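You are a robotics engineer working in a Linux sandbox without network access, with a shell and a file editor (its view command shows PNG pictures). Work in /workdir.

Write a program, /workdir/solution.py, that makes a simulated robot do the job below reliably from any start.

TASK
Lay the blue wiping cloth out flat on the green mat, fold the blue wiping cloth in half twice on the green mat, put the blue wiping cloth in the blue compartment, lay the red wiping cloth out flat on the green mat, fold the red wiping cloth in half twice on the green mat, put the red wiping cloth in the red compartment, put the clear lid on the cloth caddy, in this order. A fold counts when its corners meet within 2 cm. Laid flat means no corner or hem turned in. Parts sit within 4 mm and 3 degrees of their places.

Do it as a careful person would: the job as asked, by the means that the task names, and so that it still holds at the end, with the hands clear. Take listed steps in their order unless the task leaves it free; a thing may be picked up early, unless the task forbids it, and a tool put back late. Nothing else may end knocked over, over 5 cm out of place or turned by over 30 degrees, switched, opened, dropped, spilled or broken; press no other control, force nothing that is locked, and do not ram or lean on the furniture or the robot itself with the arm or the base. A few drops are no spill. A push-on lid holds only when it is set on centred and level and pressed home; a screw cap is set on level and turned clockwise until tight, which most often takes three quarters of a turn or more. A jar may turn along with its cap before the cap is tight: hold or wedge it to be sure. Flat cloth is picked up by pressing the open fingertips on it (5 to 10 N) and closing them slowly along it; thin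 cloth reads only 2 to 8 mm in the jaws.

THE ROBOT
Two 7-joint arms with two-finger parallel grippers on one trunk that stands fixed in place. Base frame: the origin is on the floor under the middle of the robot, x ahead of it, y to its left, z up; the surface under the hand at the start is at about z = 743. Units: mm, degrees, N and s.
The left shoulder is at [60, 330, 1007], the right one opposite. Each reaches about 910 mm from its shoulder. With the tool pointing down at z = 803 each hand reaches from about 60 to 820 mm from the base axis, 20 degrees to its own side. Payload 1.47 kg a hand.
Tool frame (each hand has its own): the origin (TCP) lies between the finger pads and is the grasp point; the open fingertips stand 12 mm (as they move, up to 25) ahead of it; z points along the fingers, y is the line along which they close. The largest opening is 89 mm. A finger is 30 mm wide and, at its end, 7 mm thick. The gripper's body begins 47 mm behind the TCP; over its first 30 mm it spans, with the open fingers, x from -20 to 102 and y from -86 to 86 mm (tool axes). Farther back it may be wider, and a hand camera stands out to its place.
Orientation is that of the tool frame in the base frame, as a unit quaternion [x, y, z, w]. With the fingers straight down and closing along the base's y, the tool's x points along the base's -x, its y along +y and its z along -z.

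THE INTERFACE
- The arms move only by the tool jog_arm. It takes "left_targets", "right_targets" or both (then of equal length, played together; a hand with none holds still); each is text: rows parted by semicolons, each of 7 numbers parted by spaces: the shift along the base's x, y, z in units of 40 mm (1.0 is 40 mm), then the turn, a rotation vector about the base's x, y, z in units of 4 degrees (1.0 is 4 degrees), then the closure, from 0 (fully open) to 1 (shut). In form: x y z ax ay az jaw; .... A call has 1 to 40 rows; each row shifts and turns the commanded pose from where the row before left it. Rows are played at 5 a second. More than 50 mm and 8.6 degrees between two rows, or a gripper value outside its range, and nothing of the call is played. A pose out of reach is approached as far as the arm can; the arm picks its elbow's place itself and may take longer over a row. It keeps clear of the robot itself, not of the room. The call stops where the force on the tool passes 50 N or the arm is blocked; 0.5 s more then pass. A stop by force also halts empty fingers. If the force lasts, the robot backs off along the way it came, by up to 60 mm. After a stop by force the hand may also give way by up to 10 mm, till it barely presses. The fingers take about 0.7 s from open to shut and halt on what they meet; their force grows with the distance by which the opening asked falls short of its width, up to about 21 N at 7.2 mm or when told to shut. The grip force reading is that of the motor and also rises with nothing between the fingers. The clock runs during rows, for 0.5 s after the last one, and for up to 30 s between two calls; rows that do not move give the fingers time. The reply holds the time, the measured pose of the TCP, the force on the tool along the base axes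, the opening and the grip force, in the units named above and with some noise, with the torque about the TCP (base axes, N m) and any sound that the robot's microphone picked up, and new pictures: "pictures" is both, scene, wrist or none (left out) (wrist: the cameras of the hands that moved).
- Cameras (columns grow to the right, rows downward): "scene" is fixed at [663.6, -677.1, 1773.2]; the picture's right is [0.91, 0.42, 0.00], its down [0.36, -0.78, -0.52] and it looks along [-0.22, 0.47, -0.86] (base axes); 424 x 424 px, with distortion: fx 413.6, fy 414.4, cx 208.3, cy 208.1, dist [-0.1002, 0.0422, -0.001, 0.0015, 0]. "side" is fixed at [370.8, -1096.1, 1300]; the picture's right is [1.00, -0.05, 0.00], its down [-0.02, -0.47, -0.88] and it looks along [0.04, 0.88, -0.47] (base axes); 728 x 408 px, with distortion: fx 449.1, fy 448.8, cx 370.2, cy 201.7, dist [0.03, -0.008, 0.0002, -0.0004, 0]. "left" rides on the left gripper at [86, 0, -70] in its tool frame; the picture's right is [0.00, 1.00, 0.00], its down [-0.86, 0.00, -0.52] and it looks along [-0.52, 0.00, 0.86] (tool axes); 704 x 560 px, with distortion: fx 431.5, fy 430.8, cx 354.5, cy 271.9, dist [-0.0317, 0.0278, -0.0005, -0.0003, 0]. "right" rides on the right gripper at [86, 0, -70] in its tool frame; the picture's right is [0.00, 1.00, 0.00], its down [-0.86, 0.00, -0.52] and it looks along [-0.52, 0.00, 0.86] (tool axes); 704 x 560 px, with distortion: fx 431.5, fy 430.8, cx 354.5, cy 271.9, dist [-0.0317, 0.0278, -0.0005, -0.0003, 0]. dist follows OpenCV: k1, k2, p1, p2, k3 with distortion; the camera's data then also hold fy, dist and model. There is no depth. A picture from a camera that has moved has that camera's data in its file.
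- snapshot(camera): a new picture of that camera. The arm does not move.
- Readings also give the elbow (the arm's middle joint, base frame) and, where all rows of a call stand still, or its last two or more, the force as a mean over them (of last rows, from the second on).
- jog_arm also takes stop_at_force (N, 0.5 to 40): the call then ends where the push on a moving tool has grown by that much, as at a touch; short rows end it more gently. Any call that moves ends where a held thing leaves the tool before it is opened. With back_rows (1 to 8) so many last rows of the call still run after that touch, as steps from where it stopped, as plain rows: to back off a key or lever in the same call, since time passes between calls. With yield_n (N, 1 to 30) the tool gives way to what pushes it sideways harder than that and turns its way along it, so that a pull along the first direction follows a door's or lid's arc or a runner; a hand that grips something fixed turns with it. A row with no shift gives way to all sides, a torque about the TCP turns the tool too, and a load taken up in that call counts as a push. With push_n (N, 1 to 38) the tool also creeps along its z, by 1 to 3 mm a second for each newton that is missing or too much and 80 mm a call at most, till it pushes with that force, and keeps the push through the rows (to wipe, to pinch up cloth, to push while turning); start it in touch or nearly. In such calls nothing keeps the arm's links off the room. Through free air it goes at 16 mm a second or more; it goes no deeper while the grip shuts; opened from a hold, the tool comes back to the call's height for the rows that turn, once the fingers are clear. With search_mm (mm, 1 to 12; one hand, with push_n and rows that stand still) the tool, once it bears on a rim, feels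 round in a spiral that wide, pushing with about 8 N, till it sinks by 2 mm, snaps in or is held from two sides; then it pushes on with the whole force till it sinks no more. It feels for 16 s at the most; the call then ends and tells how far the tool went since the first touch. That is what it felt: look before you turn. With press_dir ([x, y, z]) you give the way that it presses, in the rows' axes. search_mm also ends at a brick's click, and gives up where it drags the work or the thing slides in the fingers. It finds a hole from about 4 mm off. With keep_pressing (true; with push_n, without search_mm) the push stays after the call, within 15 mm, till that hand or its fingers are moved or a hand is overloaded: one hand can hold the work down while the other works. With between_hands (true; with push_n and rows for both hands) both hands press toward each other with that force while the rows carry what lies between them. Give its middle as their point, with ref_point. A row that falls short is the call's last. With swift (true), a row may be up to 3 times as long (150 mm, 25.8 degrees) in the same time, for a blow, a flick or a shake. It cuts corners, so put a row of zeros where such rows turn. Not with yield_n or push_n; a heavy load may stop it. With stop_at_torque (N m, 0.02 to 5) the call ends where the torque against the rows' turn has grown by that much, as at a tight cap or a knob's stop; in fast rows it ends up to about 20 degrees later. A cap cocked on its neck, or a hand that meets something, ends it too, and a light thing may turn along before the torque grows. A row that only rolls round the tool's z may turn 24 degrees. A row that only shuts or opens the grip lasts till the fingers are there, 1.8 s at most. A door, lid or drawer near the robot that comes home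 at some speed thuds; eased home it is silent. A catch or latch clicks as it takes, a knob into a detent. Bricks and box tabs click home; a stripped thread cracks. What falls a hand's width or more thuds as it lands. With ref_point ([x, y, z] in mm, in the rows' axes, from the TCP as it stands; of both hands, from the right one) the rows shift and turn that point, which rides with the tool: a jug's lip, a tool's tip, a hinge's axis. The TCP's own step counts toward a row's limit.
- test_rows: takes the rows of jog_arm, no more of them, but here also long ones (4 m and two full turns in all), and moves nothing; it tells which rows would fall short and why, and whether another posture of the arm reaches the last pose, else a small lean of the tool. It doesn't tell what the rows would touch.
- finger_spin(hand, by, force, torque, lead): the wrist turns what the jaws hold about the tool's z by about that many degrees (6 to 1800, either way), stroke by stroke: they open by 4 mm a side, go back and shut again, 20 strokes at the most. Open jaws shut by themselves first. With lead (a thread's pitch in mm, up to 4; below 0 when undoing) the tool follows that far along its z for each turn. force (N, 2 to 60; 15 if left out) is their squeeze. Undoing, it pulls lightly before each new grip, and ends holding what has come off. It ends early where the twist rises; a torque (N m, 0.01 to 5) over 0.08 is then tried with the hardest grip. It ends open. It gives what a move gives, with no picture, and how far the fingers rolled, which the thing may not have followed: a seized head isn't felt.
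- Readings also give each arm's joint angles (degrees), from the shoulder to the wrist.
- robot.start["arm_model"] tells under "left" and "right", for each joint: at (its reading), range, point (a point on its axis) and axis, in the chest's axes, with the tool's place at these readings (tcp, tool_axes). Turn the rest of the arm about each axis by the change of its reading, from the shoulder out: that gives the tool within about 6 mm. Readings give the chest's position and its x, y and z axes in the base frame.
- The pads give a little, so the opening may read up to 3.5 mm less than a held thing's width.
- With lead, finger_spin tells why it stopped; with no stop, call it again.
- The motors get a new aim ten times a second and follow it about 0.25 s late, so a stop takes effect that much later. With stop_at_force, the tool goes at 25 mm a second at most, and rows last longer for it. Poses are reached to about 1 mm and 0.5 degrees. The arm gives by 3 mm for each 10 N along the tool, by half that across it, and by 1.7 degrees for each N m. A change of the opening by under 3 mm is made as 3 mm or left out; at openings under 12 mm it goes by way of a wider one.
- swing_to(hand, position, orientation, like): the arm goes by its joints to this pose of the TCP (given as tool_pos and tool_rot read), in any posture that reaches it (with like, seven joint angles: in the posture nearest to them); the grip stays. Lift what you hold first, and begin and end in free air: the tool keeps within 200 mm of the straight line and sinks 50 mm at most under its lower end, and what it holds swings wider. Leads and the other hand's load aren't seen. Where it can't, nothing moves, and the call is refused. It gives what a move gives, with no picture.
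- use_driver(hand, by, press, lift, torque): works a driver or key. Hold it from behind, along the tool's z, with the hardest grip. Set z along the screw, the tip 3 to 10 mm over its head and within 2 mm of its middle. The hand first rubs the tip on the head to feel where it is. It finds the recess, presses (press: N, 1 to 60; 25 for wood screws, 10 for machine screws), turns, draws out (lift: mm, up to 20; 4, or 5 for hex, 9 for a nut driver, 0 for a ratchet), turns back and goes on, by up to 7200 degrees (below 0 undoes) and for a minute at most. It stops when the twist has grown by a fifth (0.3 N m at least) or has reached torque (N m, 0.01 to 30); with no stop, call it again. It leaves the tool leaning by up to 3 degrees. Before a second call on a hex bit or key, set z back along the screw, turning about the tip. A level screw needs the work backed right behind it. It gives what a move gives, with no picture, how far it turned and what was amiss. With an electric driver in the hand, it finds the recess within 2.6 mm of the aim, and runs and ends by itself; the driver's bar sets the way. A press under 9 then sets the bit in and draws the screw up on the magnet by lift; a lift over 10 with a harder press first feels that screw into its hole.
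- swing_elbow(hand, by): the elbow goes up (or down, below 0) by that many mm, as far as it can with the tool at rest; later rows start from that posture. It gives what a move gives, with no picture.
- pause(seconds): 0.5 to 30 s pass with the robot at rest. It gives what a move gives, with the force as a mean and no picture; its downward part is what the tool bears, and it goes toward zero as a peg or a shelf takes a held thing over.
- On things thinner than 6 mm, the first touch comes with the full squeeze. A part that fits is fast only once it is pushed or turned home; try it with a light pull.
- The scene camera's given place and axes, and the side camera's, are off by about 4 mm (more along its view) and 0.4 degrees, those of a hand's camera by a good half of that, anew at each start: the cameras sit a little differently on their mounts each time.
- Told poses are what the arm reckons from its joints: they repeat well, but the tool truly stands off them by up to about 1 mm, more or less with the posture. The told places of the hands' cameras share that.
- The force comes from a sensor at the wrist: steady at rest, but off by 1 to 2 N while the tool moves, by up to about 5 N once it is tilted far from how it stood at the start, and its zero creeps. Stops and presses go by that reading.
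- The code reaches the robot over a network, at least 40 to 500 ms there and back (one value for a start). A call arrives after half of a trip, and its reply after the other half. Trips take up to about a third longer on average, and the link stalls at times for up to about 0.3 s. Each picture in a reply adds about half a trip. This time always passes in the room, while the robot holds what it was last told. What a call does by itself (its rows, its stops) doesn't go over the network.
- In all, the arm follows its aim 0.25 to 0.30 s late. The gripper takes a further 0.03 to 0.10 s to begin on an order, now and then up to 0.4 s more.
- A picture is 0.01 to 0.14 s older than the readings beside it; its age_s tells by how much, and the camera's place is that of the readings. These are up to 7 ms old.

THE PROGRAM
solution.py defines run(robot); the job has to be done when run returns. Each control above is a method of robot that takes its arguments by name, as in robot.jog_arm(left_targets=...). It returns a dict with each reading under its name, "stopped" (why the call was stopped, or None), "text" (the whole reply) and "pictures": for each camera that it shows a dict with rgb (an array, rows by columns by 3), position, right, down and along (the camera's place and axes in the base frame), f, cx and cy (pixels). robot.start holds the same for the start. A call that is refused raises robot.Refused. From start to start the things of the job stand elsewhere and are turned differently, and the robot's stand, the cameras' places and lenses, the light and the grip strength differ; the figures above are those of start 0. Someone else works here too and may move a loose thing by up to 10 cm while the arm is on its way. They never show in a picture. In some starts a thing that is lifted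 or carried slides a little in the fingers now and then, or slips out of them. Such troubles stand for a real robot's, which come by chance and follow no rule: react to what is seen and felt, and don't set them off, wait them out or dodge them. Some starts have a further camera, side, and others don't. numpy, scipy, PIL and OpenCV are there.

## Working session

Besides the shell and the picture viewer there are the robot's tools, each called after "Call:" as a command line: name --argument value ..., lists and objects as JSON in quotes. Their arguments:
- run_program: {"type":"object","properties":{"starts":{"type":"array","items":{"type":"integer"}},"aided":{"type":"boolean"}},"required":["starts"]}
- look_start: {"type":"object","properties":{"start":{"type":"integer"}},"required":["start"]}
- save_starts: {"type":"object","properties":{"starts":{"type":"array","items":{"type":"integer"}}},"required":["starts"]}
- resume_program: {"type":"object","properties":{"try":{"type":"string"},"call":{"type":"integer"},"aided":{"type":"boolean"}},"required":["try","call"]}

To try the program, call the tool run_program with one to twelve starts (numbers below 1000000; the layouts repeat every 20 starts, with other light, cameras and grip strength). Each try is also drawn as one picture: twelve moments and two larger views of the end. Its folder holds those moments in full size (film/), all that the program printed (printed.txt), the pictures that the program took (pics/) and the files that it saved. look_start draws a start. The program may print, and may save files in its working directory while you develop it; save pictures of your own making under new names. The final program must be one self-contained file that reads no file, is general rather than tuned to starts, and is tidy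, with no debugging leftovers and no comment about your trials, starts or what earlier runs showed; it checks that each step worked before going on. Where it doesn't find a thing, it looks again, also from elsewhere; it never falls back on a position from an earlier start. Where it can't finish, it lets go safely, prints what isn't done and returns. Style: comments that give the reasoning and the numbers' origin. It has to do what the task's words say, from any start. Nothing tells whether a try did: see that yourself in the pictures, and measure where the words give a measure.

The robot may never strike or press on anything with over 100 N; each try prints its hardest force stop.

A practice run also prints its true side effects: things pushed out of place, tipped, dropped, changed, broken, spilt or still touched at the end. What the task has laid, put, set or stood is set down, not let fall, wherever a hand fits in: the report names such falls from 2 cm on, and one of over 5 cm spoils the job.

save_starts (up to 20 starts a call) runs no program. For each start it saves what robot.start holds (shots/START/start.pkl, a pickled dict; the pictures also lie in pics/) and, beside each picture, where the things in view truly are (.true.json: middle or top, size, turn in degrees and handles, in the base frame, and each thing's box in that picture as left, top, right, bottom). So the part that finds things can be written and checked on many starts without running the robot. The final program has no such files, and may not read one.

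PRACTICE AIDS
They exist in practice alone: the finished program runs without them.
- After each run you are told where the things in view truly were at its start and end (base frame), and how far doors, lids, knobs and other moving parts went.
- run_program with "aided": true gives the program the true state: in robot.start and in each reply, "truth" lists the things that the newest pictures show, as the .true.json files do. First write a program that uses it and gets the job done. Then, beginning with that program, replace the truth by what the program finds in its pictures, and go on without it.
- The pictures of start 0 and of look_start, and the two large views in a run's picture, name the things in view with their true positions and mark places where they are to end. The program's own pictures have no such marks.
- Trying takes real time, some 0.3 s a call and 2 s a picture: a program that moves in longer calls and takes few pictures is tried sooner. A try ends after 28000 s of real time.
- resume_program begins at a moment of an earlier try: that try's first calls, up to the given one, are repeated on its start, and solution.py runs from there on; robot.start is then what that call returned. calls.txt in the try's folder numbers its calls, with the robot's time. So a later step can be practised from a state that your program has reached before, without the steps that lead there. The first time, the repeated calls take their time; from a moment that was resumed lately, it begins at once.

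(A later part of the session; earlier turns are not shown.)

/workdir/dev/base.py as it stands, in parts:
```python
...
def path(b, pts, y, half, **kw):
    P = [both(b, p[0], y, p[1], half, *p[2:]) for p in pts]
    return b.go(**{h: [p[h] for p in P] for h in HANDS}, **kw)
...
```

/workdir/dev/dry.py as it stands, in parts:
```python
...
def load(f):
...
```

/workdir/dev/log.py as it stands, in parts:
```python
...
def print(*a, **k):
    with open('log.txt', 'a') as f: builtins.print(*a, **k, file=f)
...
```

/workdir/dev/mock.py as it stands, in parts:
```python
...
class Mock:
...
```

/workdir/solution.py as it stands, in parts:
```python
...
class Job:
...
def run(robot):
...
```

View /workdir/t.png

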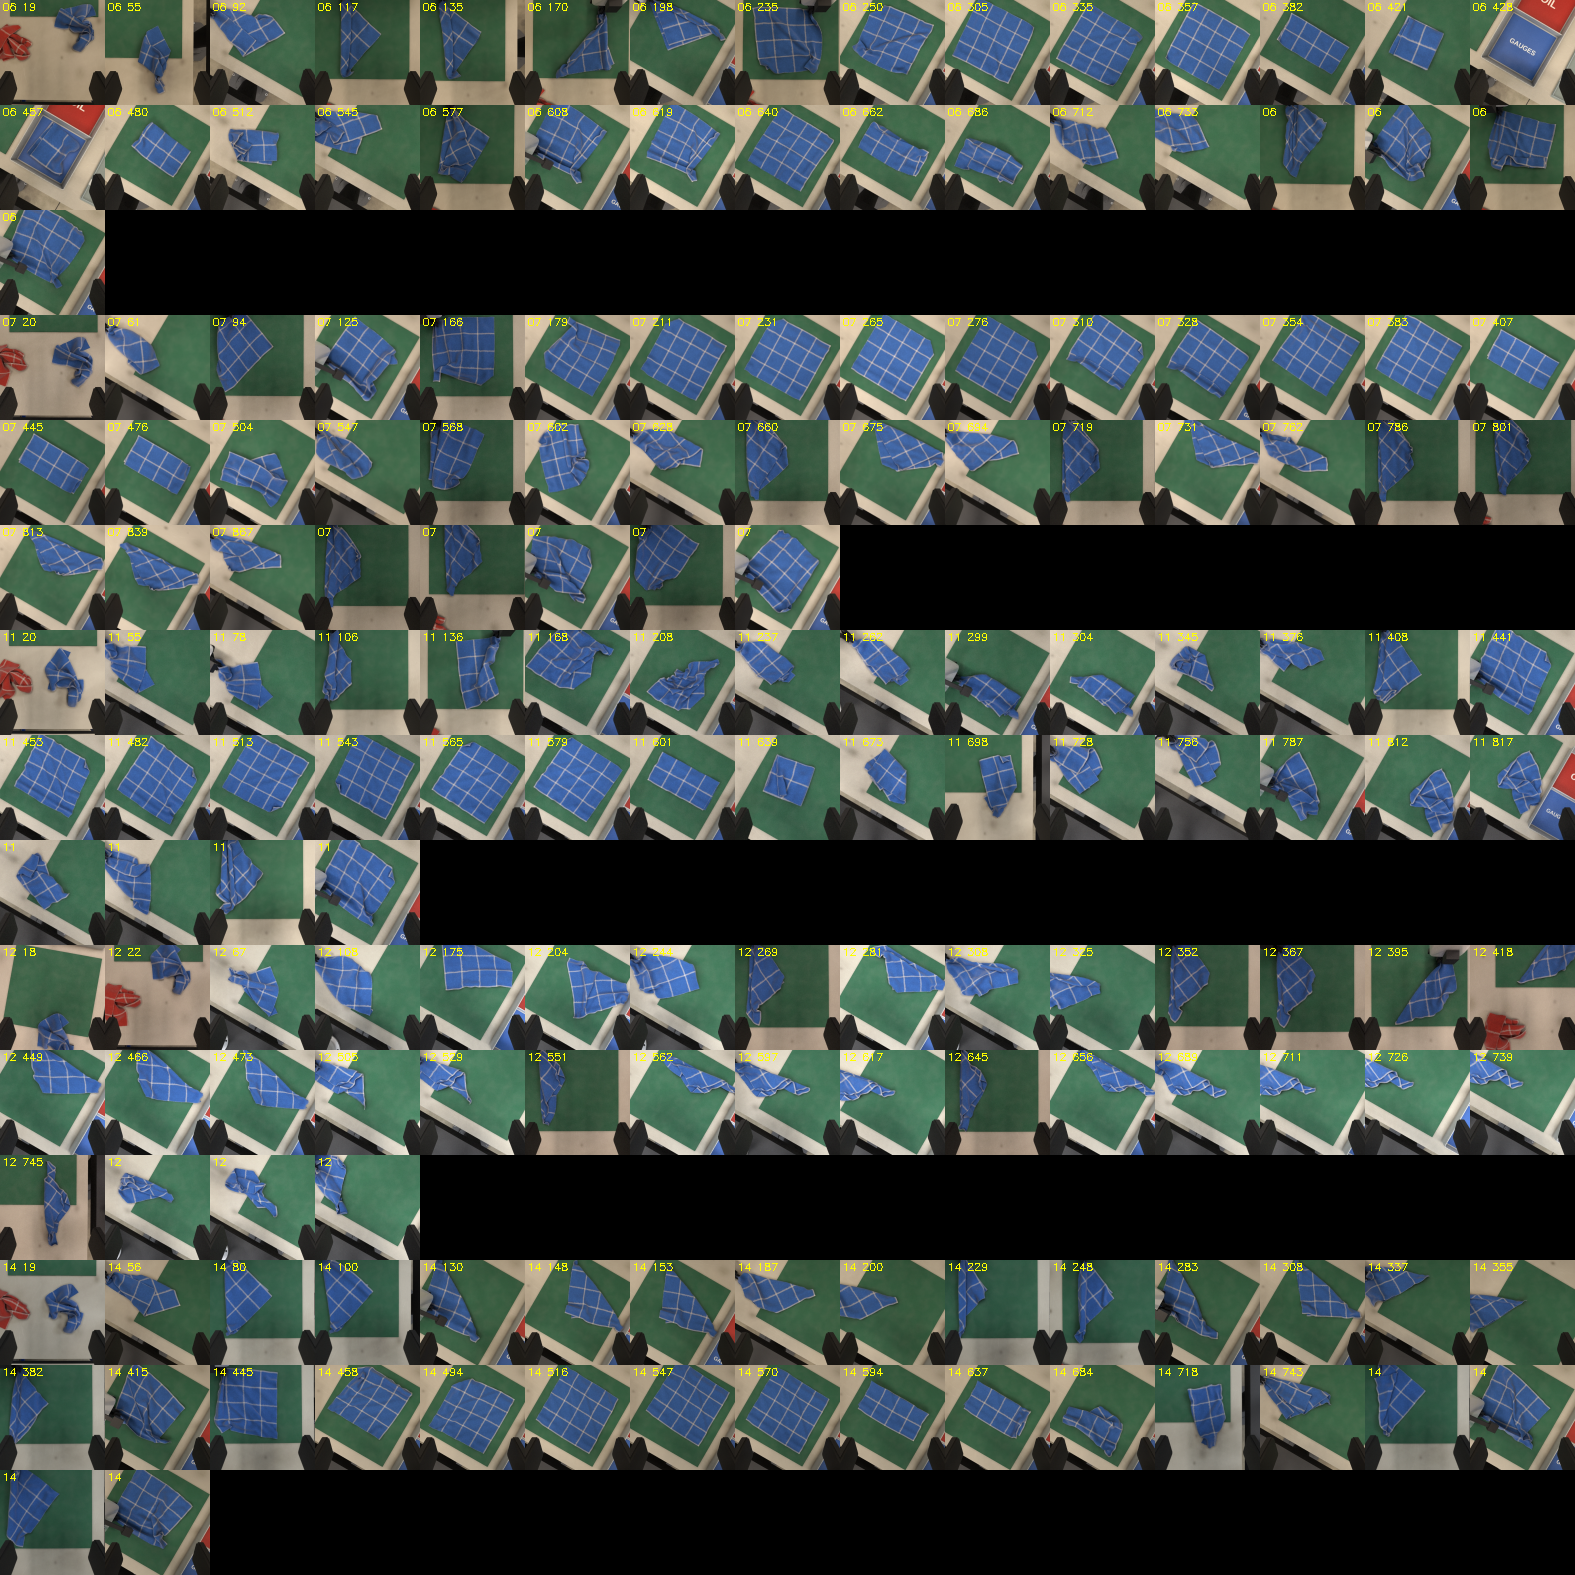

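View /workdir/t2.png

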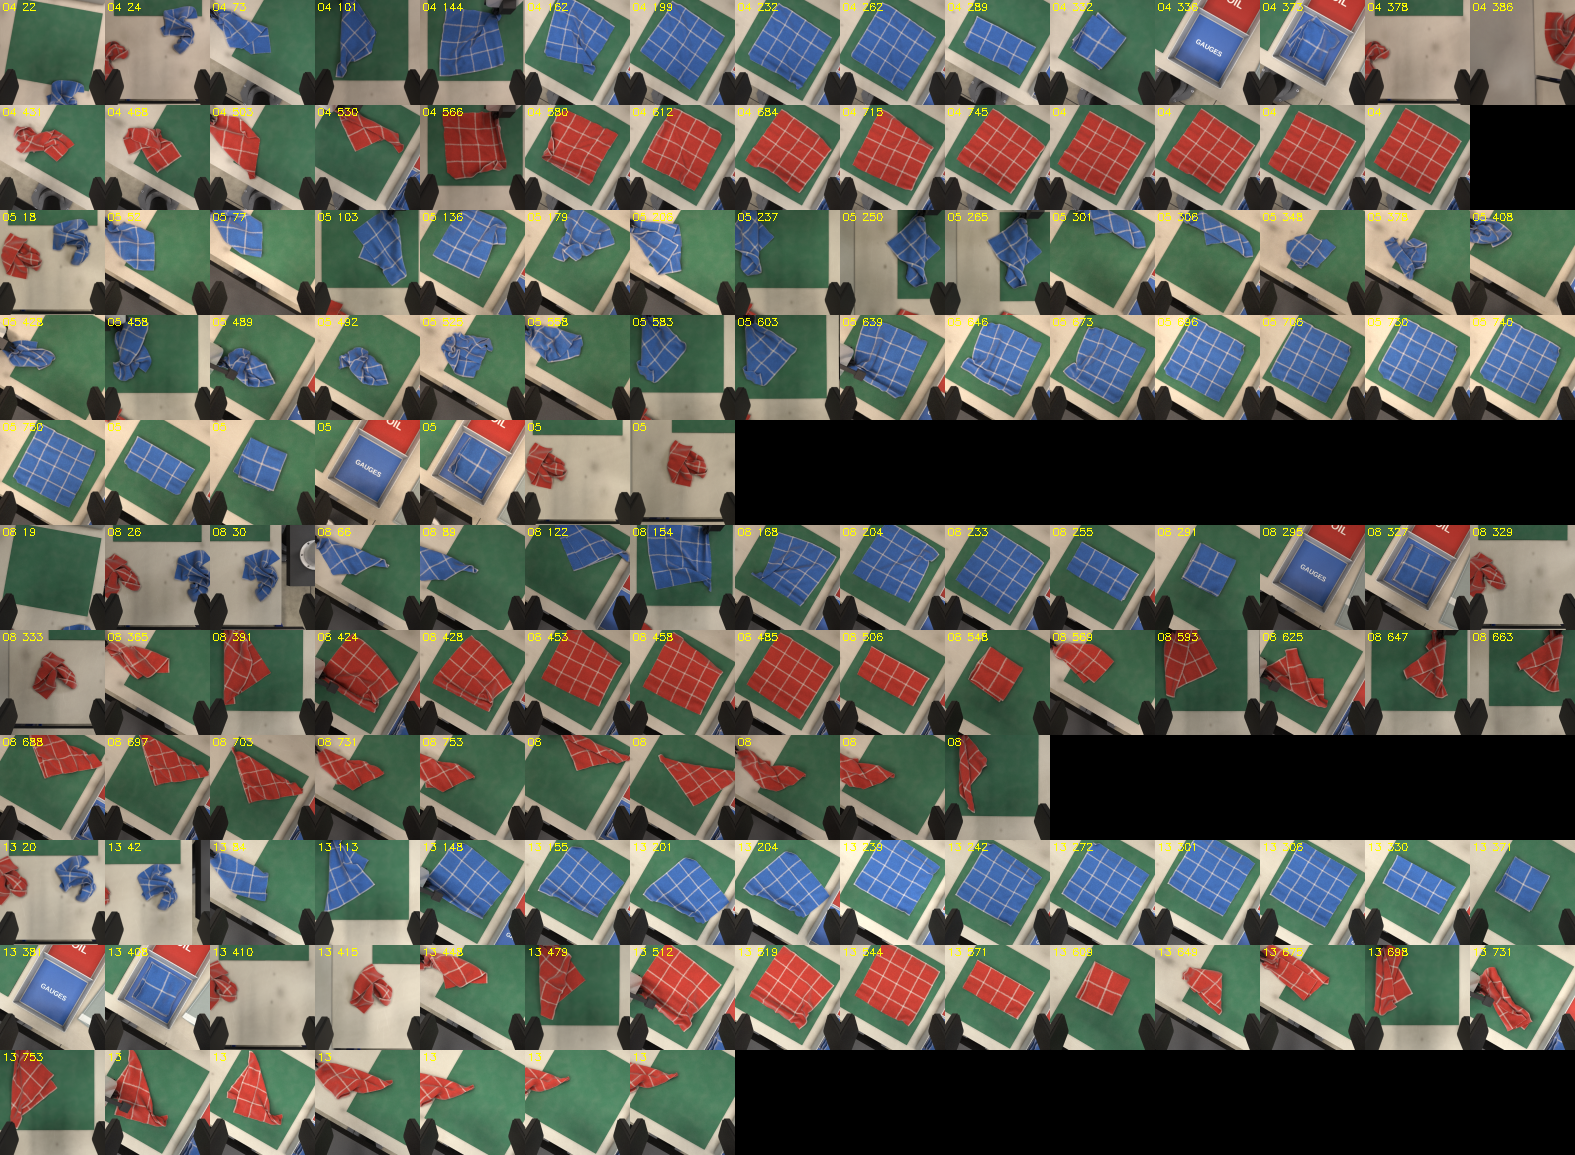

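```bash
cd /workdir; cp final_3000.py solution.py; python3 -m py_compile solution.py && diff solution.py runs/077_start110/solution.py; grep -n -i "#.*\(trial\|start [0-9]\|earlier run\|debug\|todo\)" solution.py; grep -n "pickle\|truth\|^import\|^from\|print(" solution.py; python3 - <<'E'
import sys, pickle; sys.path.insert(0, '/workdir/dev'); sys.path.insert(0, '/workdir')
from mock import Mock
import solution
r = Mock(); r.shot = pickle.load(open('/workdir/runs/076_start40/k_01.pkl', 'rb'))[0]
solution.Job.find_mat_, solution.PATIENCE = solution.Job.find_mat, 0.0
solution.run(r); print('returned')
E
```

```text
991c991
< PATIENCE = 3000.0        # seconds after which no new step on a cloth is begun
---
> PATIENCE = 730.0         # seconds after which no new step on a cloth is begun
6:from contextlib import suppress
7:from itertools import product
9:import cv2
10:import numpy as np
11:from scipy.ndimage import map_coordinates, maximum_filter
12:from scipy.spatial.transform import Rotation
1509:                            print("In doubt: the %s cloth's corners seem %.0f mm apart" % (colour, self.gap))
1692:            print("Not done: %s (%s)" % (", ".join(name for name, _ in steps[index:]), trouble))
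Traceback (most recent call last):
  File "<stdin>", line 6, in <module>
  File "/workdir/solution.py", line 1690, in run
    step()
    ~~~~^^
  File "/workdir/solution.py", line 1056, in find_mat
    error = np.linalg.solve(axes[0] - axes[1], mats[0].box()[0] - mats[1].box()[0])
    r = gufunc(a, b, signature=signature)
    raise LinAlgError("Singular matrix")
numpy.linalg.LinAlgError: Singular matrix
```

```bash
cd /workdir && python3 -m py_compile solution.py && cmp solution.py final_3000.py && echo same; grep -n "PATIENCE" solution.py; wc -l solution.py
```

```text
same
991:PATIENCE = 3000.0        # seconds after which no new step on a cloth is begun
1501:        while self.arms.reading["time_s"] < PATIENCE or done == 3:
1685:             ("fold and stow the blue cloth", lambda: job.put_away("blue", 0.3 * PATIENCE)),
1686:             ("fold and stow the red cloth", lambda: job.put_away("red", 0.7 * PATIENCE)),
1696 solution.py
```

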